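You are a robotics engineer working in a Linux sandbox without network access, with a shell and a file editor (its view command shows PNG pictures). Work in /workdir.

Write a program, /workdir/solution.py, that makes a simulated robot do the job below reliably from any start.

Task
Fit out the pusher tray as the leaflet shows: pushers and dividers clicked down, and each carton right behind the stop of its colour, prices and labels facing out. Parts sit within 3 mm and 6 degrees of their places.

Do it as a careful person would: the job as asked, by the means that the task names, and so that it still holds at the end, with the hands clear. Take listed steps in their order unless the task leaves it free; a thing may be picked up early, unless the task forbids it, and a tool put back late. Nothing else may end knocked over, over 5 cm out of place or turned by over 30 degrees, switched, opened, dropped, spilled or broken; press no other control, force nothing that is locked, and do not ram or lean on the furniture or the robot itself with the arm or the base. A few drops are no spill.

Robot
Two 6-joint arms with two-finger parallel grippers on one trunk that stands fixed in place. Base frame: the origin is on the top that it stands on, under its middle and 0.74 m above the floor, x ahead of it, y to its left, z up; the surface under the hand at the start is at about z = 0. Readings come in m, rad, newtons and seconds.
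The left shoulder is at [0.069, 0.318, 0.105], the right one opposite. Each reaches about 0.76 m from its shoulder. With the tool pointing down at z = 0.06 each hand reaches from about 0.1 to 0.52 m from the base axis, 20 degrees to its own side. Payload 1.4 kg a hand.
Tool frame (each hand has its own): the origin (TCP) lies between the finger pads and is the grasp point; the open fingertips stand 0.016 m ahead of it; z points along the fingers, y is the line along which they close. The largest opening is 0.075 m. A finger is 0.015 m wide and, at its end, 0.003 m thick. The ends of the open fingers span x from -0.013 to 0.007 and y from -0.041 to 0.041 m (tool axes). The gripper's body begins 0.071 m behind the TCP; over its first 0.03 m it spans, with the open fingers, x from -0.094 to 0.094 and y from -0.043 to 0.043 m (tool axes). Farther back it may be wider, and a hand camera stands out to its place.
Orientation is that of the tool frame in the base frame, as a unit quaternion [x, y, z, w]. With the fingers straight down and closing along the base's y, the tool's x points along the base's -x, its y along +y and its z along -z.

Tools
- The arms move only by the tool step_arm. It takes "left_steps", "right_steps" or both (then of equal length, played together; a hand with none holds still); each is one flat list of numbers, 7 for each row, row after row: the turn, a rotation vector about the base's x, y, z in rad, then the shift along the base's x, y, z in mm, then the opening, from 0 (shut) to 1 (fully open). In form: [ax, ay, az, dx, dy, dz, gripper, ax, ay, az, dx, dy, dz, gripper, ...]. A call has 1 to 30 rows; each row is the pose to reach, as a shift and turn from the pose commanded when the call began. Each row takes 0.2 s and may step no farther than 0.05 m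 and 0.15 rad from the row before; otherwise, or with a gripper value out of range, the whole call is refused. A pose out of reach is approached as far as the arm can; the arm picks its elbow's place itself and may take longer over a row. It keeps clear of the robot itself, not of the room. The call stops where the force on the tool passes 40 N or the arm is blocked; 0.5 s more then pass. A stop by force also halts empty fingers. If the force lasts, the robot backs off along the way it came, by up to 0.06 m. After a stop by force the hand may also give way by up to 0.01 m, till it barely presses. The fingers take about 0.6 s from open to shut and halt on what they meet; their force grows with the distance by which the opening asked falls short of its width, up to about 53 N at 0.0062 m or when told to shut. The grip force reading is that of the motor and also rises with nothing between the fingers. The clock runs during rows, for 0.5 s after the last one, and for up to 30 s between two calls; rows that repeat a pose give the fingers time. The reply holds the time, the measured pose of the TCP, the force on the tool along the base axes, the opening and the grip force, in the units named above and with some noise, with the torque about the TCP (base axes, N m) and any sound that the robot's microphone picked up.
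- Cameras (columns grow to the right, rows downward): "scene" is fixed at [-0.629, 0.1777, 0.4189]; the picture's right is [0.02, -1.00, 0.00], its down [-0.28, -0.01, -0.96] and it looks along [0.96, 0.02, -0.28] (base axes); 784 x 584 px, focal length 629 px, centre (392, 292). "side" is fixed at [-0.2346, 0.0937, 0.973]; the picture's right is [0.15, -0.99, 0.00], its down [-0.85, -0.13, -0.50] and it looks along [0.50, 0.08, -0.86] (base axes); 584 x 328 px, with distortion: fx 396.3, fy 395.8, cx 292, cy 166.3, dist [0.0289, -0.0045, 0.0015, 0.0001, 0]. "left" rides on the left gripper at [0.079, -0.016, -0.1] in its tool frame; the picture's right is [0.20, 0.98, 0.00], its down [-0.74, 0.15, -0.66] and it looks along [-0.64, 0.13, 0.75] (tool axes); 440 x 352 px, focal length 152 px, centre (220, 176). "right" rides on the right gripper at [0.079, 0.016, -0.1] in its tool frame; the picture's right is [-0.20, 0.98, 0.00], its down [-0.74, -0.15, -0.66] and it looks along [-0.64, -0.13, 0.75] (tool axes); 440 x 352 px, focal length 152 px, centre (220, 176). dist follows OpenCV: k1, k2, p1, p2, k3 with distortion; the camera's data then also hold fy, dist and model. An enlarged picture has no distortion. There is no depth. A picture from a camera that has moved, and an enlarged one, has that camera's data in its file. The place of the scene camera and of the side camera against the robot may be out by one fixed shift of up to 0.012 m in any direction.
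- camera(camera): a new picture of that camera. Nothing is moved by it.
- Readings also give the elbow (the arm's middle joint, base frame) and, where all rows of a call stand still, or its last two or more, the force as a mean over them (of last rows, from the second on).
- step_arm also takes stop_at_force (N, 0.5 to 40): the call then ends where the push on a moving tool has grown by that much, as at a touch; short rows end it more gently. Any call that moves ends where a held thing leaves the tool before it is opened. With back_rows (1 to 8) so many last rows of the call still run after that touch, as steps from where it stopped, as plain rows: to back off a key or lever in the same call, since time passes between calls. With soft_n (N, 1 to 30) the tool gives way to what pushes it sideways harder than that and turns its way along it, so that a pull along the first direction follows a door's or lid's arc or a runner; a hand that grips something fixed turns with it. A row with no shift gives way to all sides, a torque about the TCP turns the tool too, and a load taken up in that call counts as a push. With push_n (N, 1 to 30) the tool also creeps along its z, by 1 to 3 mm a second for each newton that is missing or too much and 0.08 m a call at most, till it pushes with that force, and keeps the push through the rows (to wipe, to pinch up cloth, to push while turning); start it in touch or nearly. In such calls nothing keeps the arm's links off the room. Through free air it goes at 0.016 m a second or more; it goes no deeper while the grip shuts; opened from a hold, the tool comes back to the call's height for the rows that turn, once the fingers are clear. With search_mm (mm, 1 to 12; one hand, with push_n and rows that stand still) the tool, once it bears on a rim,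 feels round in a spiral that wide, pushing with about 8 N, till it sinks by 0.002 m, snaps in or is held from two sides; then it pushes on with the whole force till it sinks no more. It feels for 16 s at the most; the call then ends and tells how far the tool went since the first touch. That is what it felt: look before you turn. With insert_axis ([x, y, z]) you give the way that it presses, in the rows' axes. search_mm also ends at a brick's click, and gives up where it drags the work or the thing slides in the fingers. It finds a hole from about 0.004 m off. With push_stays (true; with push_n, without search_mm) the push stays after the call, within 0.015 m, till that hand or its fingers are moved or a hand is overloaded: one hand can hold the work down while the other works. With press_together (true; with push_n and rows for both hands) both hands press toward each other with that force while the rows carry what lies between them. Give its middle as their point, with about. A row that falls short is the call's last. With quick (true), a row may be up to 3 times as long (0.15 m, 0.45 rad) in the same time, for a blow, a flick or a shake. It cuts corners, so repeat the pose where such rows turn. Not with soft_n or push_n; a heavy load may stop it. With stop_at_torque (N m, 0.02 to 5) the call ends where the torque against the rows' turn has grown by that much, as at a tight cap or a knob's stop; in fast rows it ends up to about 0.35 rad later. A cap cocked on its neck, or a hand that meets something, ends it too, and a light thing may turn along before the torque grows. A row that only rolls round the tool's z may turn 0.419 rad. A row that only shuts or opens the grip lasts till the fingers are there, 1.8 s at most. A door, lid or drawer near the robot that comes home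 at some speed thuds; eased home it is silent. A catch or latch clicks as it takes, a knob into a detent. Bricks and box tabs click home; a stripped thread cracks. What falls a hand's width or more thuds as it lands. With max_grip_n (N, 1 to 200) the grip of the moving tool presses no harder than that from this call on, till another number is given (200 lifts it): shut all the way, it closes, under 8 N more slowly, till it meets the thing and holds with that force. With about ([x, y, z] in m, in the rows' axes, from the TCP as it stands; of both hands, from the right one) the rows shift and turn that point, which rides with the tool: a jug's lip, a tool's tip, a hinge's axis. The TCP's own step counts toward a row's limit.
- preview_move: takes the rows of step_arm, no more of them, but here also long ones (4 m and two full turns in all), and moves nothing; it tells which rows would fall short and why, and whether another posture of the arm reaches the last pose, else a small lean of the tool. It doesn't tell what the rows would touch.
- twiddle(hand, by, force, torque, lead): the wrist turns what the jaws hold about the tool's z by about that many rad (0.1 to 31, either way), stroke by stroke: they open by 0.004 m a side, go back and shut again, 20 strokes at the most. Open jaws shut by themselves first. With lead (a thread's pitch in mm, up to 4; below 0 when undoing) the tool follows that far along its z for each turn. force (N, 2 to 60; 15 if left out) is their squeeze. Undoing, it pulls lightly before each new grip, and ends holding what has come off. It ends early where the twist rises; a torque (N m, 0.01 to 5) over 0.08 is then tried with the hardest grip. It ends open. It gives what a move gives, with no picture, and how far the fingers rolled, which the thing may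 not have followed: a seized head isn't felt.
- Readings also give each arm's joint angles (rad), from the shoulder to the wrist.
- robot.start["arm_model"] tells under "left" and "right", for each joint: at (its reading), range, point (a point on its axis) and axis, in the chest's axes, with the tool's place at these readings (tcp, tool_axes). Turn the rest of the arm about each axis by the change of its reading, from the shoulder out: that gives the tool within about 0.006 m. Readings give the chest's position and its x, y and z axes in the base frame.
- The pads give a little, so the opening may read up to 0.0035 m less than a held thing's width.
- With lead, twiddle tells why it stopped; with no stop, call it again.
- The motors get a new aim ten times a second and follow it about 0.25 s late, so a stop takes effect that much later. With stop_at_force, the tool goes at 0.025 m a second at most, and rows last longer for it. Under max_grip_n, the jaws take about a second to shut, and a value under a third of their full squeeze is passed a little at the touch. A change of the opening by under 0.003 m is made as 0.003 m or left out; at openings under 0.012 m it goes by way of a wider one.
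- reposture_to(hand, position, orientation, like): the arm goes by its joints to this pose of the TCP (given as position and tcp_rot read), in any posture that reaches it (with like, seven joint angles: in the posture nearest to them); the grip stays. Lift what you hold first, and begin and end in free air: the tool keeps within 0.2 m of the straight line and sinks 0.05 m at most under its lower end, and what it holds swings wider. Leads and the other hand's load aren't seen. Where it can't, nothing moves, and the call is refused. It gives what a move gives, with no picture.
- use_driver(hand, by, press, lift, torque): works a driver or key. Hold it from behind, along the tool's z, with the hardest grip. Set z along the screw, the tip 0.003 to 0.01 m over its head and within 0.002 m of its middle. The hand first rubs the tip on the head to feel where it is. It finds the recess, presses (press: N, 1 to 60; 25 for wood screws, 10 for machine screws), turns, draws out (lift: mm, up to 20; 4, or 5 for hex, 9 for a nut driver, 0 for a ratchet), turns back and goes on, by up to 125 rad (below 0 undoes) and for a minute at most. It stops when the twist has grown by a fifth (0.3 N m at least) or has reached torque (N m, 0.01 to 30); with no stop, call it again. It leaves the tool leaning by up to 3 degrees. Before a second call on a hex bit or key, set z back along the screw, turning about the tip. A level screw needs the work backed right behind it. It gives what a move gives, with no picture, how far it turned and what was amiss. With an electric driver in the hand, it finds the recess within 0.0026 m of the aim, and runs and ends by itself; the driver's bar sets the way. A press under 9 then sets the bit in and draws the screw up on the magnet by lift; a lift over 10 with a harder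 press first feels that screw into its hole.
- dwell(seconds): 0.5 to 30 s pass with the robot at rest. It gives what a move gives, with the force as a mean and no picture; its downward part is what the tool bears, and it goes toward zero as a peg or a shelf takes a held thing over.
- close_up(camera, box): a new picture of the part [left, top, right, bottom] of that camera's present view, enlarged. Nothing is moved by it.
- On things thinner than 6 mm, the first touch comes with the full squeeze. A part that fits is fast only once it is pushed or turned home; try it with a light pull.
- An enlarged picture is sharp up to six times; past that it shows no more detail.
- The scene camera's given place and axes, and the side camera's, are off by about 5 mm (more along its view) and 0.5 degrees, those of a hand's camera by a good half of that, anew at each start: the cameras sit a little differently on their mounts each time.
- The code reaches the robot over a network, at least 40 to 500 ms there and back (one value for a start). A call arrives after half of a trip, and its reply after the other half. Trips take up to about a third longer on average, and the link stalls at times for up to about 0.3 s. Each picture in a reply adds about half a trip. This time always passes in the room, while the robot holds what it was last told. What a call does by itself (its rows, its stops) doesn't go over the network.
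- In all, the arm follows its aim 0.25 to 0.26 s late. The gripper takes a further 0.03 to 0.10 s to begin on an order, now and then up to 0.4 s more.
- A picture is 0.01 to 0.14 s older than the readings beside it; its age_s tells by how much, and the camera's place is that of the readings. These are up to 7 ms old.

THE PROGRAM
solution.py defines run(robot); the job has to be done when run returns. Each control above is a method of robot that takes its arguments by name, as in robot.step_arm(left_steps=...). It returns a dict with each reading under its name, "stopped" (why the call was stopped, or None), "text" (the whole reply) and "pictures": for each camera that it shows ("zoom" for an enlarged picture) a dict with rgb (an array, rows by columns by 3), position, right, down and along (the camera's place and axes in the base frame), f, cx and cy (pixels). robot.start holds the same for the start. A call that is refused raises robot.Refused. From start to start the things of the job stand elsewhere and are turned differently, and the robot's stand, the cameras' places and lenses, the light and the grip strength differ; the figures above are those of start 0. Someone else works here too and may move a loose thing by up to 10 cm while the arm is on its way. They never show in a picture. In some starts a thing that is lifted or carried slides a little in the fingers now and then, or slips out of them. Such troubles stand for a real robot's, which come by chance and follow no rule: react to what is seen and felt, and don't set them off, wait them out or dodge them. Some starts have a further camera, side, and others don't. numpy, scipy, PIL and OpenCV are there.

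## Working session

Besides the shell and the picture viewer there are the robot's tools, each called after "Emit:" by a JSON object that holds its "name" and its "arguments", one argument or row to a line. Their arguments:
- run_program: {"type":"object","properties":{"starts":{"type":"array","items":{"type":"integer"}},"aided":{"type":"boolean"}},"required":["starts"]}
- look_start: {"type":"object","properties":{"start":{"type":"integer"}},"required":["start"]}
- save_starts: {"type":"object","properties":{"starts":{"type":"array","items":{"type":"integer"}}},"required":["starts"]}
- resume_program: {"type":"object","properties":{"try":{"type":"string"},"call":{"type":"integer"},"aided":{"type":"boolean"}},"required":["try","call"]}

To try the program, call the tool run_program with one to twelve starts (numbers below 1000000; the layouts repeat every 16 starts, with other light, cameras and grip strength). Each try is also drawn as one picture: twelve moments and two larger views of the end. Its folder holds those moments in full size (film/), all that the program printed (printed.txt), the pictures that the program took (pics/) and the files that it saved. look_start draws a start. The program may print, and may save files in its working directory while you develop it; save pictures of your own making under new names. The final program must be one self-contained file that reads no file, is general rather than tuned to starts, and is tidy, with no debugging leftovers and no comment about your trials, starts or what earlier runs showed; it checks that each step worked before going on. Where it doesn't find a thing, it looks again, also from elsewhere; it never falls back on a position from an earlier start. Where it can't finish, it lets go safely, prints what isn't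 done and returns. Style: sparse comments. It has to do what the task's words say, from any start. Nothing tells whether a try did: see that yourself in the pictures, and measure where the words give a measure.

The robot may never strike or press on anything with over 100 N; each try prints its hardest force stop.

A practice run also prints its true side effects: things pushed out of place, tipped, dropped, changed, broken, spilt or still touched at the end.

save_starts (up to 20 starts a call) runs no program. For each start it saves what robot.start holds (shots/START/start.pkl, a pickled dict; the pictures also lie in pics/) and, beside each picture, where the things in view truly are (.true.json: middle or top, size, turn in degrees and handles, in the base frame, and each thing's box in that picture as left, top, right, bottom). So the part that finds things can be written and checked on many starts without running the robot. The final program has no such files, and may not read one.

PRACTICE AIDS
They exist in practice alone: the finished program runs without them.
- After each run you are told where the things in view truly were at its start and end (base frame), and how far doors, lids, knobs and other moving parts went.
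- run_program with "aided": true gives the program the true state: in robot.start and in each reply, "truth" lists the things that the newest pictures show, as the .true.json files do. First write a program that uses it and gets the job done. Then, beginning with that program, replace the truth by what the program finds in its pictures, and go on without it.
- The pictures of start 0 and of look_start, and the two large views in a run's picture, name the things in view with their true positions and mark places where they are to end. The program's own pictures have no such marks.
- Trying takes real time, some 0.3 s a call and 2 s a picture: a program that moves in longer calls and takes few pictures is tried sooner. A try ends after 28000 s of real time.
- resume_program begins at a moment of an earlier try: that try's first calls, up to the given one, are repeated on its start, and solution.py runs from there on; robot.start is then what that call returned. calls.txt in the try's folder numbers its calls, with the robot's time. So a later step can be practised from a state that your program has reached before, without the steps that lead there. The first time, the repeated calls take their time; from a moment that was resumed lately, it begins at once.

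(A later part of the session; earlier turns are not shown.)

```bash
cd /workdir; cat src/00_head.py src/10_solids.py src/12_parts.py src/14_robot.py
```

```text
"""Fits out the pusher tray: pushers, dividers, lane stops, then cartons."""
import heapq
import itertools
import re
from contextlib import suppress
from functools import cached_property, lru_cache

import cv2
import numpy as np
from scipy.linalg import block_diag
from scipy.sparse.csgraph import dijkstra
from scipy.spatial import ConvexHull, cKDTree
from scipy.spatial.distance import cdist
from scipy.spatial.transform import Rotation

PI = np.pi
MM = 0.001
DEG = PI / 180
UP = np.array([0.0, 0.0, 1.0])
inv = np.linalg.inv


class Trouble(Exception):
    """A step did not work out; the caller may look again and retry."""


class NoWay(Trouble):
    """No collision-free route was found; nothing has moved."""


# ---------------------------------------------------------------- frames

def rotm(w):
    return cv2.Rodrigues(np.asarray(w, float))[0]


def rotv(R):
    return Rotation.from_matrix(R).as_rotvec()


def frame(p=(0, 0, 0), R=None):
    T = np.eye(4)
    T[:3, 3] = p
    if R is not None:
        T[:3, :3] = R
    return T


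def shift(x=0.0, y=0.0, z=0.0):
    return frame((x, y, z))


def turn(x=0.0, y=0.0, z=0.0):
    return frame(R=rotm((x, y, z)))


def flat(x, y, yaw, z=0.0):
    return frame((x, y, z), rotm((0, 0, yaw)))


def place(T, P):
    return np.asarray(P) @ T[:3, :3].T + T[:3, 3]


def carried(poses, P):
    return P @ poses[..., :3, :3].swapaxes(-1, -2) + poses[..., None, :3, 3]


def shifted(poses, d):
    poses = poses + np.zeros(np.shape(d)[:-1] + (1, 1))
    poses[..., :3, 3] += d
    return poses


def nudge(d):
    return frame(d[:3], rotm(d[3:]))


def offset(A, B):
    """Shift and turn that lead from A to B, in A's axes."""
    D = inv(A) @ B
    return np.r_[D[:3, 3], rotv(D[:3, :3])]


def apart(A, B):
    d = offset(A, B)
    return np.linalg.norm(d[:3]), np.linalg.norm(d[3:])


def blend(A, B, t):
    w = rotv(B[:3, :3] @ A[:3, :3].T)
    return frame(A[:3, 3] + t * (B[:3, 3] - A[:3, 3]), rotm(t * w) @ A[:3, :3])


def yaw_of(T):
    return np.arctan2(-T[0, 1], T[1, 1])


def wrap(a, period=2 * PI):
    return (a + period / 2) % period - period / 2


def unit(v):
    return v / (np.linalg.norm(v, axis=-1, keepdims=True) + 1e-12)


# ---------------------------------------------------------------- shapes

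TABLE = (205, 185, 135)
RAIL, BLACK, GREY, DARK, PALE = (175, 175, 168), (50, 48, 45), (140, 142, 137), (95, 96, 92), (215, 208, 185)
WOOD, PAPER = (175, 115, 55), (245, 232, 205)
PAINT = {'red': (205, 45, 30), 'green': (35, 135, 50), 'blue': (40, 90, 165)}


class Solid:
    """A convex piece (corners in mm) with rounded edges and a colour."""

    def __init__(self, corners, bevel=0.0, rgb=BLACK):
        self.corners = np.array(corners, float) * MM
        self.bevel, self.rgb = bevel * MM, rgb
        planes = ConvexHull(self.corners).equations
        self.planes = planes[np.unique(np.round(planes * (1, 1, 1, 100), 3) + 0.0, axis=0, return_index=True)[1]]

    def edges(self):
        """Rows of: both ends (on the rounding's axis), both faces' normals, radius."""
        on = np.abs(self.corners @ self.planes[:, :3].T + self.planes[:, 3]) < 1e-6
        for i, j in itertools.combinations(range(len(self.planes)), 2):
            ends = self.corners[on[:, i] & on[:, j]]
            if len(ends) < 2 or np.linalg.norm(ends[0] - ends[-1]) < 1.5 * MM:
                continue
            m, n = self.planes[i, :3], self.planes[j, :3]
            sink = self.bevel * (m + n) / (1 + m @ n)
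            trim = self.bevel * unit(ends[-1] - ends[0])
            if m @ n < 0.7:
                yield np.r_[ends[0] - sink + trim, ends[-1] - sink - trim, m, n, self.bevel]


def box(x0, x1, y0, y1, z0, z1, bevel=0.0, rgb=BLACK):
    return Solid(list(itertools.product((x0, x1), (y0, y1), (z0, z1))), bevel, rgb)


def prism(radius, z0, z1):
    return Solid([(radius * np.cos(a), radius * np.sin(a), z) for a in np.arange(8) * PI / 4 for z in (z0, z1)])


class Shape:
    def __init__(self, solids, grain=0.01):
        self.solids, self.grain = solids, grain
        most = max(len(s.planes) for s in solids)
        self.planes = np.array([np.resize(s.planes, (most, 4)) for s in solids], np.float32)
        self.rgb = np.array([s.rgb for s in solids], float)
        self.edges = np.array([e for s in solids for e in s.edges()])
        self.corners = np.vstack([s.corners for s in solids])
        self.half = np.ptp(self.corners, axis=0).astype(np.float32) / 2
        self.middle = self.corners.min(0).astype(np.float32) + self.half
        self.radius = np.linalg.norm(self.corners - self.middle, axis=1).max()

    def distance(self, P):
        """How far points are from the shape (a lower bound outside, negative inside)."""
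        d = np.asarray(P, np.float32) @ self.planes[..., :3].transpose(1, 2, 0) + self.planes[..., 3].T[:, None]
        return d.max(0).min(1)

    def skin(self, step):
        """Points all over the surface."""
        points = []
        for s in self.solids:
            for tri in s.corners[ConvexHull(s.corners).simplices]:
                n = int(np.ceil(np.linalg.norm(tri - tri[[1, 2, 0]], axis=1).max() / step * 1.5))
                w = np.array([(i, j, n - i - j) for i in range(n + 1) for j in range(n + 1 - i)]) / n
                points.append(w @ tri)
        P = np.vstack([self.corners] + points)
        P = P[self.distance(P) > -0.3 * MM]
        return P[np.unique(np.round(P / step), axis=0, return_index=True)[1]]

    @cached_property
    def points(self):
        return self.skin(self.grain).astype(np.float32)


WIDTH = {'red': 44, 'green': 52, 'blue': 60}
LANES = ('red', 'green', 'blue')
FLOOR = 12.3
POCKETS = (-0.078, 0.0, 0.078)


def lane_places():
    """Where the dividers and the middles of the lanes lie across the tray (mm)."""
    walls = np.cumsum([0] + [WIDTH[c] + 8.3 for c in LANES])
    walls -= walls[-1] / 2
    return walls, (walls[1:] + walls[:-1]) / 2


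def tray_shape():
    walls, lanes = lane_places()
    notches = sorted([(x, 3.9) for x in walls] + [(x, 13) for x in lanes])
    xs = [-104.5] + [x + s * w / 2 for x, w in notches for s in (-1, 1)] + [104.5]
    solids = [box(-106, 106, -100, 92, 0.5, FLOOR, 2, BLACK), box(-104.5, 104.5, -98, -93.1, FLOOR, 26, 1, RAIL)]
    for x0, x1 in zip(xs[::2], xs[1::2]):
        solids += [box(x0, x1, s * 80.3, s * 88.3, FLOOR, 22, 1, RAIL) for s in (-1, 1)]
    for x0, x1 in zip([-104.5, *(walls[1:] - 3.5)], [*(walls[:-1] + 3.5), 104.5]):
        solids.append(box(x0, x1, -93.1, -88.3, FLOOR, 26, 1, RAIL))
    return Shape(solids)


def pusher_shape():
    return Shape([box(-14, 14, -79.3, 79.3, 0, 10, 1.5, GREY), box(-6, 6, -87, -79.3, 0, 10, 1.5, GREY),
                  box(-6, 6, 79.3, 87, 0, 10, 1.5, GREY), box(-12.3, 12.3, 56, 76.5, 10, 34, 4, GREY),
                  box(-18.6, 18.6, 35.8, 39.5, 11, 70, 1.2, DARK), box(-8, 8, 39.5, 50, 11, 30, 1.2, DARK)])


def divider_shape():
    arc = [(75 + 12 * np.cos(a), 40 + 12 * np.sin(a)) for a in np.linspace(0, PI / 2, 4)] + [(87, 0)]
    plate = Solid([(x, s * y, z) for x in (-1.5, 1.5) for y, z in arc for s in (-1, 1)], 0.5, PALE)
    return Shape([plate, box(-7, 7, -79.3, 79.3, 0, 6, 1, RAIL)])


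TRAY, PUSHER, DIVIDER = tray_shape(), pusher_shape(), divider_shape()
STOPS = {c: Shape([box(-w / 2, w / 2, -2, 2, 0, 44, 1, PAINT[c])]) for c, w in WIDTH.items()}
CARTONS = {c: Shape([box(-w / 2, w / 2, -15, 15, 0, 96, 0.5, PAINT[c])]) for c, w in WIDTH.items()}


def holder_shape():
    pockets = [box(x - w / 2 - 3, x + w / 2 + 3, s * 2.6, s * 5.6, 12, 24, 0.5, WOOD)
               for x, w in ((-78, 52), (0, 60), (78, 44)) for s in (-1, 1)]
    return Shape([box(-120, 120, -30, 30, 0, 12, 1.5, WOOD)] + pockets)


def wedge(x0, x1, section, rgb=BLACK):
    return Shape([Solid([(x, y, z) for x in (x0, x1) for y, z in section], 0, rgb)], 0.02)


HOLDER = holder_shape()
LEAFLET = wedge(-210, 210, ((-76, 2), (74, 262), (74, 2)), PAPER)
LEAFLET_BULK = wedge(-222, 222, ((-84, 0), (74, 274), (190, 274), (190, 0)))
LEAFLET_ZONE = wedge(-370, 260, ((155, 0), (310, 275), (450, 275), (450, 0)))
WALL = Shape([box(-1500, 1500, 425, 600, 0, 1500)])


def finger_shape(s):
    def slab(z0, x0, y0, z1, x1, y1):
        return Solid([(x, s * y, z) for z, xs, ys in ((z0, x0, y0), (z1, x1, y1)) for x in (xs, 7) for y in (0, ys)])
    return Shape([slab(16, -11, 3, -10, -30, 6), slab(-10, -30, 6, -52, -80, 23), slab(-48, -100, 24, -72, -100, 24)], 0.007)


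def fingers(T, gap):
    return [(shifted(T, T[..., :3, 1] * np.expand_dims(s * gap / 2, -1)), FINGERS[s]) for s in (-1, 1)]


FINGERS = {s: finger_shape(s) for s in (-1, 1)}
PALM = Shape([box(-92, 14, -44, 44, -100, -60), box(-78, -10, -34, 34, -170, -100)], 0.016)
CAMERA = Shape([box(-16, 22, -19, 19, -24, 12), box(-95, -16, -20, 20, -34, -6)], 0.012)
LINKS = [Shape([box(-33, 33, -38, 38, -35, 200), box(-36, 36, -50, 50, 200, 300)], 0.03),
         Shape([box(-95, 35, -50, 50, -35, 55), box(-92, -28, -36, 36, 55, 278)], 0.03),
         Shape([box(-92, 35, -38, 38, -32, 108)], 0.025)]
ARM_FOOT = Shape([prism(48, 0, 70), box(-42, 42, -104, 104, 0, 6)])
MAST = [(np.eye(4), Shape([prism(56, 0, 42), prism(46, 42, 90)])),
        (shift(z=0.09) @ turn(y=-0.37), Shape([prism(32, 0, 720)]))]
```

```bash
cd /workdir; cat src/20_arm.py dev/dbg.py dev/b.sh dev/r0.py
```

```text
# ---------------------------------------------------------------- arms

SHOULDER, UPPER, FORE, WRIST, BEND = (0.02, 0.1052), 0.264, 0.2522, 0.074, 0.2403
TOOL = np.array([0.044, 0.0, 0.1663])
LOW = np.array([-2.57, -1.5, 0.1, -1.535, 0.1, -2.06])
HIGH = np.array([2.57, 2.0, 3.0, 1.535, 3.04, 2.06])
STICTION = np.array([0.7, 1.1, 1.3, -1.5, 1.2, 1.1]) * DEG
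STIFFNESS = np.array([80, 80, 80, 10, 10, 10])
SHAKE = (1, 1, -1, -1)
OPEN = 0.075


def spin(axis, a):
    R = np.zeros(np.shape(a) + (3, 3))
    i, j = (axis + 1) % 3, (axis + 2) % 3
    R[..., axis, axis] = 1
    R[..., i, i] = R[..., j, j] = np.cos(a)
    R[..., j, i] = np.sin(a)
    R[..., i, j] = -R[..., j, i]
    return R


def forward(q):
    """Poses of the upper arm, the forearm, the wrist and the tool over the arm's foot."""
    lean = np.cumsum(q[..., 1:4], -1)
    spans = np.stack([np.sin(lean - (0, BEND, 0)), np.cos(lean - (0, BEND, 0))], -1) * [[UPPER], [FORE], [WRIST]]
    r, z = np.moveaxis(np.cumsum(np.concatenate([0 * spans[..., :1, :] + SHOULDER, spans], -2), -2), -1, 0)
    T = np.zeros(q.shape[:-1] + (4, 4, 4))
    T[..., :3, :3, :3] = spin(2, q[..., :1]) @ spin(1, lean)
    T[..., 3, :3, :3] = T[..., 2, :3, :3] @ spin(0, q[..., 4] - PI / 2) @ spin(2, q[..., 5])
    T[..., 3] = np.stack([r * np.cos(q[..., :1]), r * np.sin(q[..., :1]), z, 1 + 0 * z], -1)
    T[..., 3, :3, 3] += T[..., 3, :3, :3] @ TOOL
    return np.moveaxis(T, -3, 0)


def backward(T, foot):
    """Joint angles for tool poses; out of reach the elbow comes out straight."""
    w = T[..., :3, 3] - TOOL[0] * T[..., :3, 0] - TOOL[2] * T[..., :3, 2] - foot
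    heading = np.arctan2(w[..., 1], w[..., 0])
    c, s = np.cos(heading), np.sin(heading)
    across = [c * T[..., 1, i] - s * T[..., 0, i] for i in range(3)]
    lean = np.arctan2(c * T[..., 0, 2] + s * T[..., 1, 2], T[..., 2, 2]) % (2 * PI)
    r = np.hypot(w[..., 0], w[..., 1]) - SHOULDER[0] - WRIST * np.sin(lean)
    z = w[..., 2] - SHOULDER[1] - WRIST * np.cos(lean)
    elbow = np.arccos(((r * r + z * z - UPPER ** 2 - FORE ** 2) / (2 * UPPER * FORE)).clip(-1, 1))
    shoulder = np.arctan2(r, z) - np.arctan2(FORE * np.sin(elbow), UPPER + FORE * np.cos(elbow))
    return np.stack([heading, shoulder, elbow + BEND, lean - shoulder - elbow - BEND,
                     np.arccos(across[2].clip(-1, 1)), np.arctan2(across[0], across[1])], -1)


def slack(q):
    """How far the joints are from their limits and from a straight elbow."""
    return np.minimum(np.minimum(q - LOW, HIGH - q).min(-1), 0.5 * (q[..., 2] - BEND - 0.3))


def camera_pose(data):
    R = np.array([data['right'], data['down'], data['along']], float).T
    return frame(data['position'], Rotation.from_matrix(R).as_matrix())


class Arm:
    """One arm. Joint angles are as the motors read them; poses are true ones, as far as the trim knows.

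    The trim holds six joint offsets, four sags, the camera's offset and the foot's shift."""

    def __init__(self, robot, side):
        self.robot, self.side = robot, side
        self.foot = np.array([0.06, 0.3 if side == 'left' else -0.3, 0.0])
        self.trim, self.tables = np.zeros(19), []
        self.opening, self.squeeze, self.load, self.heard = OPEN, 200, None, set()
        self.read(robot.start)
        self.aim = self.q
        self.mount = inv(self.tool()) @ camera_pose(robot.start['pictures'][side])

    def read(self, reply):
        R = Rotation.from_quat(reply[self.side + '_tcp_rot']).as_matrix()
        self.q = backward(frame(reply[self.side + '_position'], R), self.foot)
        self.gap = reply[self.side + '_finger_gap']
        self.force = np.array(reply[self.side + '_contact_force'])

    def error(self, q, trim):
        lean = np.sin(np.cumsum(q[..., 1:4], -1) - (0, BEND, 0)) * (0.5, 0.3, 0.12)
        weight = np.concatenate([0 * q[..., :1], np.cumsum(lean[..., ::-1], -1)[..., ::-1],
                                 -0.1 * np.cos(q[..., 4:5]), 0 * q[..., :1]], -1)
        return trim[:6] + weight * np.r_[0, trim[6:10], 0]

    def chain(self, q, trim=None):
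        trim = self.trim if trim is None else trim
        return frame(self.foot + trim[16:]) @ forward(q + self.error(q, trim))

    def tool(self, q=None):
        return self.chain(self.q if q is None else q)[3]

    def camera(self, q, trim=None):
        trim = self.trim if trim is None else trim
        return self.chain(q, trim)[3] @ self.mount @ nudge(trim[10:16])

    def hand(self, T, gap):
        return fingers(T, gap) + [(T, PALM), (T @ frame(self.mount[:3, 3]), CAMERA)]

    def body(self, q, gap):
        """The arm as [(pose, shape)]: the hand's four pieces, then the links."""
        *links, T = self.chain(q)
        return self.hand(T, gap) + list(zip(links, LINKS))

    def joints(self, T):
        q = backward(T, self.foot + self.trim[16:])
        return q - self.error(q - self.trim[:6], self.trim)

    def leaning(self, T, pivot):
        """Joint angles for tool poses, tilted outward about the pivot as far as the wrist needs."""
        for _ in range(4):
            q = self.joints(T)
            excess = np.maximum(q[..., 3] - 1.47, 0.2 * (BEND + 0.5 - q[..., 2]))
            tilt = np.zeros(T.shape) + np.eye(4)
            tilt[..., :3, :3] = spin(2, q[..., 0]) @ spin(1, -excess.clip(0, 0.12)) @ spin(2, -q[..., 0])
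            T = shifted(tilt @ shifted(T, -pivot), pivot)
        return self.joints(T)

    def send(self, path, opening=None, squeeze=None):
        """Plays joint angles as rows, one each unless that is too long."""
        self.opening = self.opening if opening is None else opening
        options = {} if squeeze in (None, self.squeeze) else {'max_grip_n': squeeze}
        self.squeeze = squeeze or self.squeeze
        path = [self.aim, *np.clip(path, LOW, HIGH)]
        path = [q for start, end in zip(path, path[1:]) for q in self.steps(end, start, 0.047)]
        for i in range(0, len(path), 30):
            A, *poses = forward(np.array([self.aim, *path[i:i + 30]]))[3]
            rows = [np.r_[rotv(T[:3, :3] @ A[:3, :3].T), (T - A)[:3, 3] / MM, self.opening / OPEN] for T in poses]
            reply = self.robot.step_arm(**{self.side + '_steps': np.ravel(rows).tolist()}, **options)
            self.read(reply)
            self.heard.update(re.findall(r'\b(?:snap|click|pop)\b', reply['text']))
            short = reply['stopped'] or 'out of reach' in reply['text']
            self.aim = self.q if short else path[i:i + 30][-1]
            log_reply(self, reply)  #D
            if short:
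                raise Trouble(f'the {self.side} arm did not get to the end of its move')

    @property
    def snapped(self):
        return bool(self.heard - {'pop'})

    def steps(self, q, start=None, stride=0.04):
        """Joint angles from the aim to q, finely enough for rows."""
        start = self.aim if start is None else start
        T = forward(np.linspace(start, q, 9))[3]
        n = 8 * max(max(np.divide(apart(A, B), (stride, 3 * stride))) for A, B in zip(T, T[1:]))
        return list(np.linspace(start, q, int(n) + 2)[1:])

    def move(self, waypoints, opening=None):
        path = [self.aim]
        for q in waypoints:
            path += self.steps(q, path[-1]) + [q]
        self.send(path[1:], opening)

    def part(self, opening):
        """Takes the strain off the joints and opens the fingers."""
        self.send(self.steps(self.q) + [self.q] * 2)
        self.send([self.aim] * 4, opening)

    def holds(self, grasp):
        return max(grasp.width - 6 * MM, 0.9 * MM) < self.gap < grasp.width + 6 * MM

    def miss(self, T):
        """How far the load, or else the tool, is from where a tool pose would have it. Height counts for less."""
        P = place(self.load.grip, self.load.shape.corners) if self.load else np.zeros((1, 3))
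        return np.linalg.norm((place(T, P) - place(self.tool(), P)) * (1, 1, 0.4), axis=1).max()

    def settle(self, T, within=1.2 * MM, tries=3):
        """Comes to rest at a pose nearby, in free air. A dying shake frees the joints from their friction."""
        q = self.joints(T)
        shake = np.outer(np.linspace(1.5, 0.6, 22) * np.resize(SHAKE, 22), STICTION)
        for n in range(tries):
            self.send([*self.steps(q, stride=0.02), *q + shake, q, q])
            self.aim = (self.aim + self.q) / 2
            if self.miss(T) < within:
                break
        log('   settle', n, offset(T, self.tool()) * U, '%.1f' % (self.miss(T) * 1e3))  #D

    def creep(self, T, lead=0.0, stride=0.0015):
        """Goes straight and slowly to a pose, shaking the joints that have to move; lead is added to their aim."""
        A, B = self.tool(self.aim), self.tool(self.joints(T) + lead)
        n = int(max(np.divide(apart(A, B), (stride, 5 * stride)))) + 4
        path = self.joints(np.array([blend(A, B, t) for t in np.linspace(0, 1, n)]))
        way = np.tanh((path[-1] - path[0]) / (0.3 * DEG))
        shake = np.outer(np.resize(SHAKE, n)[::-1], np.abs(way) * STICTION * np.sign(way @ STICTION))
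        self.send([*path + shake + 0.3 * way * np.abs(STICTION), path[-1], path[-1]])

    def creep_to(self, T, within=3 * MM):
        """Creeps, and once or twice more for what the arm has lagged."""
        lead = 0.0
        for _ in range(3):
            self.creep(T, lead)
            lead += 0.6 * (self.joints(T) - self.q)
            log('   creep', (self.tool() - T)[:3, 3] * 1e3, offset(T, self.tool())[3:] / DEG, 'lag', (self.tool() - self.tool(self.aim))[:3, 3] * 1e3, self.force)  #D
            if apart(T, self.tool())[0] < within:
                return
            if apart(self.tool(self.aim), self.tool())[0] > 0.013:
                break
        if apart(T, self.tool())[0] > 0.007:
            raise Trouble(f'something is in the way of the {self.side} hand')

    def bear(self, point, most):
        """Presses down at a point ever harder, until something snaps or the force is reached, and eases off.

        Each joint is aimed beyond its place by just what the force bends it, so that the hand stays as it is."""
        start, held = self.q, place(inv(self.tool()), [point])
        give = (carried(self.tool(start + 1e-4 * np.eye(6)), held)[:, 0, 2] - point[2]) / 1e-4 / STIFFNESS
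        for push in np.arange(9, most + 9, 4.5):
            self.send([*np.linspace(self.aim, start - push * give, 4)[1:], start - push * give])
            log('   bear', push, (place(self.tool(), held)[0] - point) * 1e3, (self.q - start) / DEG, self.force, self.heard)  #D
            if self.snapped or np.linalg.norm(self.force) > most - 3:
                break
        self.send(np.linspace(self.aim, self.q, 6)[1:])


import pickle, time, os, json
np.set_printoptions(linewidth=200, suppress=True, precision=1)
U = np.array([1e3] * 3 + [1 / DEG] * 3)
T0 = time.time(); CALLS = [0]; TROUBLES = [0]; MAXTROUBLE = 99; STOP = [lambda job: False]
class Halt(Exception): pass
def log(*a):
    with open('log.txt', 'a') as f: print('%4d c%d' % (time.time() - T0, CALLS[0]), *a, file=f)
def log_reply(arm, reply):
    with open('rec.txt', 'a') as f: print(CALLS[0], int(arm.side == 'left'), *np.round(np.r_[arm.aim, arm.q, arm.force, reply[arm.side + '_wrist_torque']], 5), file=f)
    extra = ' '.join(l for l in reply['text'].split('\n') if not l.startswith(tuple(k for k in reply if k != 'text') + ('chest', 'left_', 'right_')))
    if reply['stopped'] or extra.strip() or 'short' in reply['text']: log('   reply', arm.side, arm.force, reply['stopped'], extra[:400])
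def show(steps):
    return ' '.join('%s[%s w%.0f t%.0f]%s'%(a.side[0],','.join('%.0f'%v for v in g.G[:3,3]*1e3),g.width*1e3,np.arccos(-g.G[2,2])/DEG,h if isinstance(h,str) else '') for a,g,X,h in steps)
def keep(name, shot, fit):
    os.makedirs('fits', exist_ok=True); ims = []
    for p in shot.pictures:
        im = cv2.resize(p.rgb.clip(0, 255).astype('u1'), (550, 440), interpolation=cv2.INTER_CUBIC); k = 550 / p.size[0]
        for e in fit.edges:
            if e.pic is p:
                for u, d, w, sc in zip(e.found - e.miss[:, None] * e.normal, e.miss, e.clear, e.scale):
                    cv2.circle(im, tuple(np.round((u * k - .5) * 8).astype(int)), 9, (0, 255, 0) if abs(d) < np.hypot(.8, .00035 * sc) and w > 0 else (255, 0, 0), -1, cv2.LINE_AA, 3)
        ims.append(im)
    cv2.imwrite('fits/%04d_%s.jpg' % (CALLS[0], name), np.hstack(ims)[..., ::-1])
def halt(job):
    TROUBLES[0] += 1
    if TROUBLES[0] > MAXTROUBLE: raise Halt()
class Counted:
    def __init__(s, r): s.r, s.start, s.Refused = r, r.start, r.Refused
    def __getattr__(s, n):
        def f(**k):
            CALLS[0] += 1; o = getattr(s.r, n)(**k)
            if n == 'camera' and o.get('truth'):
                with open('truth.jsonl', 'a') as g: print(json.dumps([CALLS[0], [{a: b for a, b in t.items() if a in ('name', 'centre', 'yaw', 'tilt')} for t in o['truth']]]), file=g)
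            return o
        return f
def singles(robot):
    D = {k: v for k, v in globals().items() if isinstance(v, (type, Kind, Shape)) and getattr(v, '__module__', '') == Kind.__module__}
    for c in LANES: D.update({'sk' + c: STOP_KINDS[c], 'ck' + c: CARTON_KINDS[c], 's' + c: STOPS[c], 'c' + c: CARTONS[c]})
    for i, st in enumerate(STAGES):
        for j, s in enumerate(st): D['seat%d%d' % (i, j)] = s
    D['robot'] = robot; return D
def dump(obj, robot, f):
    ids = {id(v): k for k, v in singles(robot).items()}
    class P(pickle.Pickler):
        def persistent_id(s, o): return 'none' if isinstance(o, Picture) else ids.get(id(o))
    P(open(f, 'wb')).dump(obj)
def undump(f, robot):
    D = {**singles(robot), 'none': None}
    class Q(pickle.Unpickler):
        def persistent_load(s, k): return D[k]
    return Q(open(f, 'rb')).load()
def checkpoint(job):
    os.makedirs('ck', exist_ok=True); L, job.lookouts = job.lookouts, None
    dump(job, job.robot, 'ck/%d.pkl' % CALLS[0]); job.lookouts = L; log('CK')
    if STOP[0](job): raise Halt()
def restore(robot, run, call):
    import glob
    job = undump(glob.glob('/workdir/runs/%s*/ck/%d.pkl' % (run, call))[0], robot); job.lookouts = {a: lookouts(a) for a in job.arms}; CALLS[0] = call; return job
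#!/bin/bash
# usage: b.sh "python settings"
cd /workdir; (cat src/*.py dev/dbg.py; echo "RESUME = None"; echo "$1"; cat dev/r0.py) > solution.py; python3 -c "import ast;ast.parse(open('solution.py').read())" && python3 dev/names.py solution.py; wc -l solution.py
def run(robot):
    robot = Counted(robot)
    job = restore(robot, *RESUME) if RESUME else Job(robot)
    try:
        job.work()
        job.finish()
    except Halt: print('halted')
    import resource; log('END', resource.getrusage(resource.RUSAGE_SELF).ru_maxrss // 1024, 'MB', '%.0f s cpu' % time.process_time())
```

```bash
cd /workdir; cat src/30_fit.py src/35_adjust.py src/40_space.py
```

```text
# ---------------------------------------------------------------- fitting shapes to pictures

class Picture:
    """One picture, balanced so that the table has its usual colour."""

    def __init__(self, data, table):
        self.f, self.centre, self.table = data['f'], np.array([data['cx'], data['cy']]), table
        self.raw, self.size = data['rgb'], np.array(data['rgb'].shape[1::-1])

    @property
    @lru_cache(maxsize=40)
    def rgb(self):
        return cv2.GaussianBlur(self.raw * np.float32(TABLE / self.table), (0, 0), 0.7)

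    @cached_property
    def stuff(self):
        stuff = classify(cv2.GaussianBlur(self.rgb, (0, 0), 0.7))
        table = np.uint8(stuff == STUFF['table'])
        return stuff * (table == cv2.erode(table, np.ones((5, 5))))

    def pixel(self, X):
        return self.centre + self.f * X[..., :2] / np.maximum(X[..., 2:], 0.005)

    def ray(self, uv):
        return unit(np.concatenate([(uv - self.centre) / self.f, np.ones(uv.shape[:-1] + (1,))], -1))

    def shows(self, X, border=3):
        uv = self.pixel(X)
        return (X[..., 2] > 0.02) & (uv > border).all(-1) & (uv < self.size - border).all(-1)

    def sample(self, uv):
        q = (np.atleast_3d(uv) if uv.ndim == 3 else uv[:, None]).astype(np.float32) - 0.5
        out = cv2.remap(self.rgb, q[..., 0], q[..., 1], cv2.INTER_LINEAR, borderMode=cv2.BORDER_REPLICATE)
        return out if uv.ndim == 3 else out[:, 0]


STUFF = {name: k for k, name in enumerate(('other', 'table', 'grey', 'dark', 'wood', 'red', 'green', 'blue'))}


def classify(rgb):
    r, g, b = np.moveaxis(np.log(rgb + 4), -1, 0)
    light, warm, red = g - np.log(TABLE[1]), g - b, r - g
    tan = warm + 1.5 * red + 0.08 * light
    tests = {'blue': r - b < -0.15, 'green': red < -0.15, 'red': red > 0.55, 'wood': (red > 0.2) & (tan > 0.68),
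             'dark': (light < -0.65) & (tan < 0.4), 'grey': tan < 0.375, 'table': (tan > 0.405) & (tan < 0.68)}
    return np.select(list(tests.values()), [STUFF[name] for name in tests]).astype(np.uint8)


def table_colour(rgb):
    c = cv2.blur(rgb, (5, 5))[::3, ::3].reshape(-1, 3) + 1.0
    warm, red = np.log(c[:, 1] / c[:, 2]), np.log(c[:, 0] / c[:, 1])
    likely = (warm > 0.12) & (warm < 0.7) & (red > -0.08) & (red < 0.33) & (c[:, 1] > 70) & (c[:, 0] < 250)
    if likely.sum() < 50:
        return np.array(TABLE, float)
    c, warm = c[likely], warm[likely]
    keep = (c[:, 1] >= np.percentile(c[:, 1], 45))
    keep &= warm >= np.percentile(warm[keep], 40)
    return np.median(c[keep], axis=0)


def cast(scene, eye, rays):
    """Distance to the first thing along each ray, and the colour to be expected there."""
    depth = np.where(rays[:, 2] < -1e-3, -eye[2] / np.minimum(rays[:, 2], -1e-3), 9.0)
    rgb = np.tile(np.array(TABLE, float), (len(rays), 1))
    for T, shape in scene:
        to = place(T, shape.middle) - eye
        along = rays @ to
        idx = np.flatnonzero((to @ to - along ** 2 < shape.radius ** 2) & (along > -shape.radius))
        if not len(idx):
            continue
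        normals = shape.planes[..., :3].transpose(1, 2, 0)
        height = (place(inv(T), eye) @ normals + shape.planes[..., 3].T).astype(np.float32)[:, None]
        slope = (rays[idx] @ T[:3, :3]).astype(np.float32) @ normals
        t = -height / np.where(slope == 0, np.float32(1e-9), slope)
        entry = np.where(slope < 0, t, -9)
        near, far = entry.max(0), np.where(slope < 0, 9, t).min(0)
        near[(near > far) | (near < 0)] = 99
        k, i = near.argmin(1), np.arange(len(idx))
        hit = near[i, k] < depth[idx]
        k, i = k[hit], i[hit]
        upness = shape.planes[k, entry[:, i, k].argmax(0), :3] @ T[2, :3]
        depth[idx[i]] = near[i, k]
        rgb[idx[i]] = shape.rgb[k] * (0.65 + 0.35 * upness[:, None].clip(-0.3, 1))
    return depth, rgb


def outline(shape, eye, step):
    """Points on the edges that face the eye, about step rad apart, and the edges' directions."""
    e = shape.edges
    n = np.round(np.linalg.norm(unit(e[:, :3] - eye) - unit(e[:, 3:6] - eye), axis=1) / step).clip(1, 80).astype(int)
    k = np.repeat(np.arange(len(e)), n)
    t = (np.arange(len(k)) - np.repeat(np.cumsum(n) - n, n) + 0.5) / n[k]
    return (k, t) + edge_points(e[k], t, eye)


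def edge_points(e, t, eye):
    P = e[:, :3] + t[:, None] * (e[:, 3:6] - e[:, :3])
    view = unit(eye - P)
    a, b = (view * e[:, 6:9]).sum(1), (view * e[:, 9:12]).sum(1)
    crease = (a > 0) & (b > 0)
    wa, wb = np.where(crease, 1, np.abs(b)), np.where(crease, 1, np.abs(a))
    P = P + e[:, 12:] * unit(wa[:, None] * e[:, 6:9] + wb[:, None] * e[:, 9:12])
    return P, unit(e[:, 3:6] - e[:, :3]), (a > 0) | (b > 0), crease


class Edges:
    """The visible edge points of a shape in one picture, and where the picture has them."""

    def __init__(self, pic, C, T, shape, others, step=7):
        self.pic, self.C = pic, C
        M = inv(C) @ T
        k, t, P, D, facing, crease = outline(shape, inv(M)[:3, 3], step / pic.f)
        keep = facing & pic.shows(place(M, P))
        k, t, P, D, crease = k[keep], t[keep], P[keep], D[keep], crease[keep]
        X, D = place(M, P), D @ M[:3, :3].T
        uv = pic.pixel(X)
        normal = unit(pic.pixel(X + 1e-4 * D) - uv)[:, ::-1] * (1, -1)
        scale = np.abs(((pic.pixel(X + 1e-4 * unit(np.cross(X, D))) - uv) * normal).sum(1)) / 1e-4
        aside = normal * np.maximum(1.2, 1.0 * MM * scale)[:, None]
        rays = pic.ray(np.vstack([uv - aside, uv + aside, uv])) @ C[:3, :3].T
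        depth, rgb = cast([(T, shape)] + others, C[:3, 3], rays)
        depth, rgb = depth.reshape(3, -1), np.log(rgb + 10).reshape(3, -1, 3)
        contrast = rgb[1] - rgb[0]
        far = np.linalg.norm(X, axis=1)
        keep = (depth[2] > far - 3 * MM) & (depth.min(0) > far - 20 * MM) & (np.linalg.norm(contrast, axis=1) > 0.1)
        self.k, self.t, self.P, self.normal, self.scale = k[keep], t[keep], P[keep], normal[keep], scale[keep]
        self.contrast, self.trust = contrast[keep], np.where(crease[keep], 0.4, 1.0)

    def search(self, T, reach):
        """Looks across each edge for the step in colour that it should make."""
        uv = self.pic.pixel(place(inv(self.C) @ T, self.P))
        width = np.maximum(1.0, reach * self.scale)
        half = int(min(2.5 * width.max(), 60)) + 3
        s = np.arange(-half, half + 1.0)
        line = uv[:, None] + s[:, None] * self.normal[:, None]
        along = (self.normal[:, ::-1] * (1, -1))[:, None]
        colour = sum(self.pic.sample(line + o * along) for o in (-2, 0, 2)) / 3 + 10
        change = colour[:, 2:] - colour[:, :-2]
        level = cv2.blur(colour, (7, 1))[:, 1:-1]
        light = self.contrast.mean(1)[:, None]
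        step = np.where(np.abs(light) > 0.3, change.mean(2) * np.sign(light), np.abs(change.mean(2)))
        hue = self.contrast - light
        hue = unit(hue) * (np.linalg.norm(hue, axis=1) > 0.08)[:, None]
        step = step + 1.5 * level.mean(2) * ((np.log(colour[:, 2:] / colour[:, :-2])) * hue[:, None]).sum(2)
        strength, s = step / level.mean(2), s[1:-1]
        peak = np.zeros(step.shape, bool)
        peak[:, 1:-1] = (step[:, 1:-1] >= step[:, :-2]) & (step[:, 1:-1] > step[:, 2:])
        merit = peak * strength.clip(0, 0.35) * np.exp(-0.5 * (s / width[:, None]) ** 2)
        i, j = np.arange(len(uv)), merit.argmax(1).clip(1, len(s) - 2)
        a, b, c = step[i, j - 1], step[i, j], step[i, j + 1]
        self.miss = s[j] + (0.5 * (a - c) / np.minimum(a - 2 * b + c, -1e-9)).clip(-0.5, 0.5)
        self.found = uv + self.miss[:, None] * self.normal
        self.clear = ((strength[i, j] - 0.04) / 0.12).clip(0, 1) * peak[i, j]

    def equations(self, T, reach):
        M = inv(self.C) @ T
        X, n = place(M, self.P), self.normal
        r = ((self.found - self.pic.pixel(X)) * n).sum(1)
        G = np.c_[n, -(n * X[:, :2]).sum(1) / X[:, 2]] * (self.pic.f / X[:, 2:]) @ M[:3, :3]
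        J = np.c_[G, np.cross(self.P, G)]
        sd = np.maximum(np.hypot(0.4, 0.15 * MM * self.scale), 0.4 * reach * self.scale)
        w = self.trust * self.clear / sd ** 2 / (1 + (r / sd) ** 2)
        return (J * w[:, None]).T @ J, J.T @ (w * r)

    def agreement(self):
        tolerance = np.hypot(0.8, 0.35 * MM * self.scale)
        return (self.trust * self.clear * np.exp(-0.5 * (self.miss / tolerance) ** 2)).sum(), self.trust.sum()


class Fit:
    """A shape's pose fitted to views [(picture, camera pose, other things in the way)]."""

    def __init__(self, views, shape, T, prior, reaches, step=7):
        mean, info = prior
        self.info, self.edges = np.zeros((6, 6)), []
        built = None
        for reach in np.array(reaches) * MM:
            if built is None or np.abs(place(T, shape.corners) - place(built, shape.corners)).max() > 1.5 * MM:
                built = T
                self.edges = [e for e in (Edges(pic, C, T, shape, others, step) for pic, C, others in views) if len(e.P)]
            if not self.edges:
                break
            for e in self.edges:
                e.search(T, reach)
            for _ in range(2):
                self.info, g = map(sum, zip(*(e.equations(T, reach) for e in self.edges)))
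                T = T @ nudge(np.linalg.solve(0.2 * self.info + info, 0.2 * g + info @ offset(T, mean)))
        for e in self.edges:
            e.search(T, 0.7 * MM)
        self.T = T
        self.hits, self.seen = np.sum([(0, 0)] + [e.agreement() for e in self.edges], axis=0)
        self.score = self.hits / (self.seen + 5)


def belief(T, across, up, tilt, spin):
    """A prior about T with spreads in the base's axes: sideways, upward, tilting and turning."""
    R = np.kron(np.eye(2), T[:3, :3])
    return T, R.T @ np.diag(1 / np.array([across, across, up, tilt, tilt, spin]) ** 2) @ R


# ---------------------------------------------------------------- calibrating the arms from what they see

TRIM_SPREAD = np.r_[[0.7 * DEG] * 3, [2.5 * DEG] * 3, [1 * DEG] * 4, [2 * MM] * 3, [0.3 * DEG] * 3, [15 * MM] * 3]
CAMERA_NOISE = np.diag(np.r_[[0.8 * MM] * 3, [0.17 * DEG] * 3] ** 2)
SHAPE_NOISE = np.diag(np.r_[[0.4 * MM] * 3, [0.2 * DEG] * 3] ** 2)


def twist(D):
    return np.concatenate([D[..., :3, 3], (D[..., [2, 0, 1], [1, 2, 0]] - D[..., [1, 2, 0], [2, 0, 1]]) / 2], -1)


def adjoint(T):
    A = np.kron(np.eye(2), T[:3, :3])
    A[:3, 3:] = np.cross(T[:3, 3], T[:3, :3].T).T
    return A


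def effect(pose_of, trim):
    """How each entry of the trim moves a pose, in that pose's axes."""
    back = inv(pose_of(trim))
    return np.array([twist(back @ pose_of(trim + d)) for d in 1e-5 * np.eye(len(trim))]).T / 1e-5


def trim_prior(arm):
    """The readings' angles may be far off, but their position is nearly right in front of the arm."""
    J = effect(lambda trim: arm.chain(np.array([0, 0.2, 1.6, 1.3, PI / 2, 0]), trim)[3], 0 * arm.trim)[:3]
    return np.diag(TRIM_SPREAD ** -2) + J.T @ J / (5 * MM) ** 2


class Spot:
    """Where a thing rests, until it is next moved."""

    def __init__(self, T):
        self.T = T


class Sighting:
    """A resting thing's pose as fitted to one shot."""

    def __init__(self, shot, spot, fit):
        self.arm, self.q, self.effect, self.spot = shot.arm, shot.q, shot.effect, spot
        self.M = inv(shot.C) @ fit.T
        self.A = adjoint(inv(self.M))
        self.weight = np.linalg.inv(np.linalg.inv(0.2 * fit.info + np.eye(6)) + SHAPE_NOISE
                                    + self.A @ CAMERA_NOISE @ self.A.T)


def adjust(arms, sightings, rounds=2):
    """Solves for the arms' trims and the places of the things together."""
    spots = list(dict.fromkeys(s.spot for s in sightings))
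    sizes = [len(arm.trim) for arm in arms] + [3] * len(spots)
    column = dict(zip(arms + spots, np.split(np.arange(sum(sizes)), np.cumsum(sizes)[:-1])))
    prior = block_diag(*map(trim_prior, arms), np.eye(3 * len(spots)))
    for _ in range(rounds):
        H, g = prior.copy(), prior @ np.concatenate([arm.trim for arm in arms] + [np.zeros(3 * len(spots))])
        for s in sightings:
            T = s.spot.T
            r = twist(inv(T) @ s.arm.camera(s.q) @ s.M)
            J = np.c_[s.A @ s.effect, -block_diag(T[:2, :3].T, T[2:3, :3].T)]
            W = s.weight / (1 + r @ s.weight @ r / 12)
            i = np.r_[column[s.arm], column[s.spot]]
            H[np.ix_(i, i)] += J.T @ W @ J
            g[i] += J.T @ W @ r
        d = -np.linalg.solve(H, g)
        for arm in arms:
            arm.trim = arm.trim + d[column[arm]]
        for spot in spots:
            x, y, a = d[column[spot]]
            spot.T = frame(spot.T[:3, 3] + (x, y, 0), rotm((0, 0, a)) @ spot.T[:3, :3])


# ---------------------------------------------------------------- keeping clear

AMPLE = 0.03


def room(movers, obstacles, stride=1):
    """The least room between moving shapes [(poses, shape)] and fixed ones [(pose, shape)], for each pose."""
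    least = np.full(len(movers[0][0]), AMPLE)
    if not obstacles:
        return least
    middles = np.array([place(T, shape.middle) for T, shape in obstacles])
    radii = np.array([shape.radius for _, shape in obstacles])
    for poses, shape in movers:
        P = carried(poses, shape.middle[None])[:, 0]
        near = cdist(middles, P) < radii[:, None] + shape.radius + AMPLE
        for k in np.flatnonzero(near.any(1)):
            back, other = inv(obstacles[k][0]), obstacles[k][1]
            i = np.flatnonzero(near[k])
            i = i[other.distance(place(back, P[i])) < shape.radius + least[i]]
            if len(i):
                M = (back @ poses[i])[:, :3].swapaxes(0, 1).astype(np.float32)
                X = M[..., :3] @ shape.points[::stride].T + M[..., 3:]
                d = (np.abs(X - other.middle[:, None, None]) - other.half[:, None, None]).max(0)
                close = d < least[i, None]
                d[close] = other.distance(X[:, close].T)
                least[i] = np.minimum(least[i], d.min(1))
    return least


def lowest(movers):
    return np.min([carried(poses, shape.corners)[..., 2].min(-1) for poses, shape in movers], axis=0)


class Space:
    """What one arm has to keep clear of; its load is (pose in the tool's frame, shape)."""

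    def __init__(self, arm, obstacles, load=None, floor=0.0):
        self.arm, self.obstacles, self.load, self.floor = arm, obstacles, load, floor

    def hand(self, body):
        return body[:4] + ([(body[2][0] @ self.load[0], self.load[1])] if self.load else [])

    def height(self, Q):
        return lowest(self.hand(self.arm.body(Q, self.arm.gap)))

    def clearance(self, Q, gap, grazing=False):
        """The room in each posture; grazing lets the fingers and the load touch the table."""
        body = self.arm.body(Q, gap)
        hand, links = self.hand(body), body[4:]
        back = inv(links[0][0])
        return np.min([room(hand, self.obstacles + [(frame(self.arm.foot), ARM_FOOT)]),
                       lowest(hand[2:4] if grazing else hand) - self.floor,
                       room(links, self.obstacles) - 5 * MM,
                       room([(back @ T, shape) for T, shape in hand], [(np.eye(4), LINKS[0])])], axis=0)

    def route(self, start, goal, gap):
        """Waypoints from start to goal that keep clear, or None."""
        nodes = np.array([start, goal])
        ends = self.clearance(nodes, gap)
        rng = np.random.default_rng(1)
        weights, passes = np.array([1.5, 1, 1, 0.8, 0.7, 0.4]), {}

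        def passable(i, j, margin):
            Q = np.linspace(nodes[i], nodes[j], int(np.abs((nodes[i] - nodes[j]) * weights).sum() / 0.06) + 4)
            ease = [r - 2 * MM + 0.03 * np.abs(Q - q).sum(1) for r, q in zip(ends, (start, goal))]
            need = np.minimum(margin, np.minimum(*ease))
            return all((self.clearance(Q[k::4], gap) >= need[k::4]).all() for k in (2, 0, 1, 3))

        for margin, count in ((0.022, 0), (0.022, 40), (0.018, 80), (0.012, 120)):
            t = rng.uniform(-0.4, 1.4, (4 * count, 1)).clip(0, 1)
            Q = start + t * (goal - start) + rng.normal(size=(len(t), 6)) * rng.uniform(0.03, 0.5, t.shape)
            Q[:, 1] -= rng.uniform(0, 0.6, len(Q))
            Q = Q[slack(Q) > 0.05][:count]
            if len(Q):
                nodes = np.vstack([nodes, Q[self.clearance(Q, gap) > margin]])
            cost = cdist(nodes * weights, nodes * weights) + 0.2
            for _ in range(60):
                path = shortest(cost, 0, 1)
                if not path:
                    break
                for i, j in zip(path, path[1:]):
                    if (i, j, margin) not in passes:
                        passes[i, j, margin] = passes[j, i, margin] = passable(i, j, margin)
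                    if not passes[i, j, margin]:
                        cost[i, j] = cost[j, i] = 0
                        break
                else:
                    return list(nodes[path[1:]])
        return None


def shortest(cost, start, goal):
    before = dijkstra(cost, indices=start, return_predecessors=True)[1]
    path = [goal]
    while before[path[0]] >= 0:
        path.insert(0, before[path[0]])
    return path if path[0] == start else None
```

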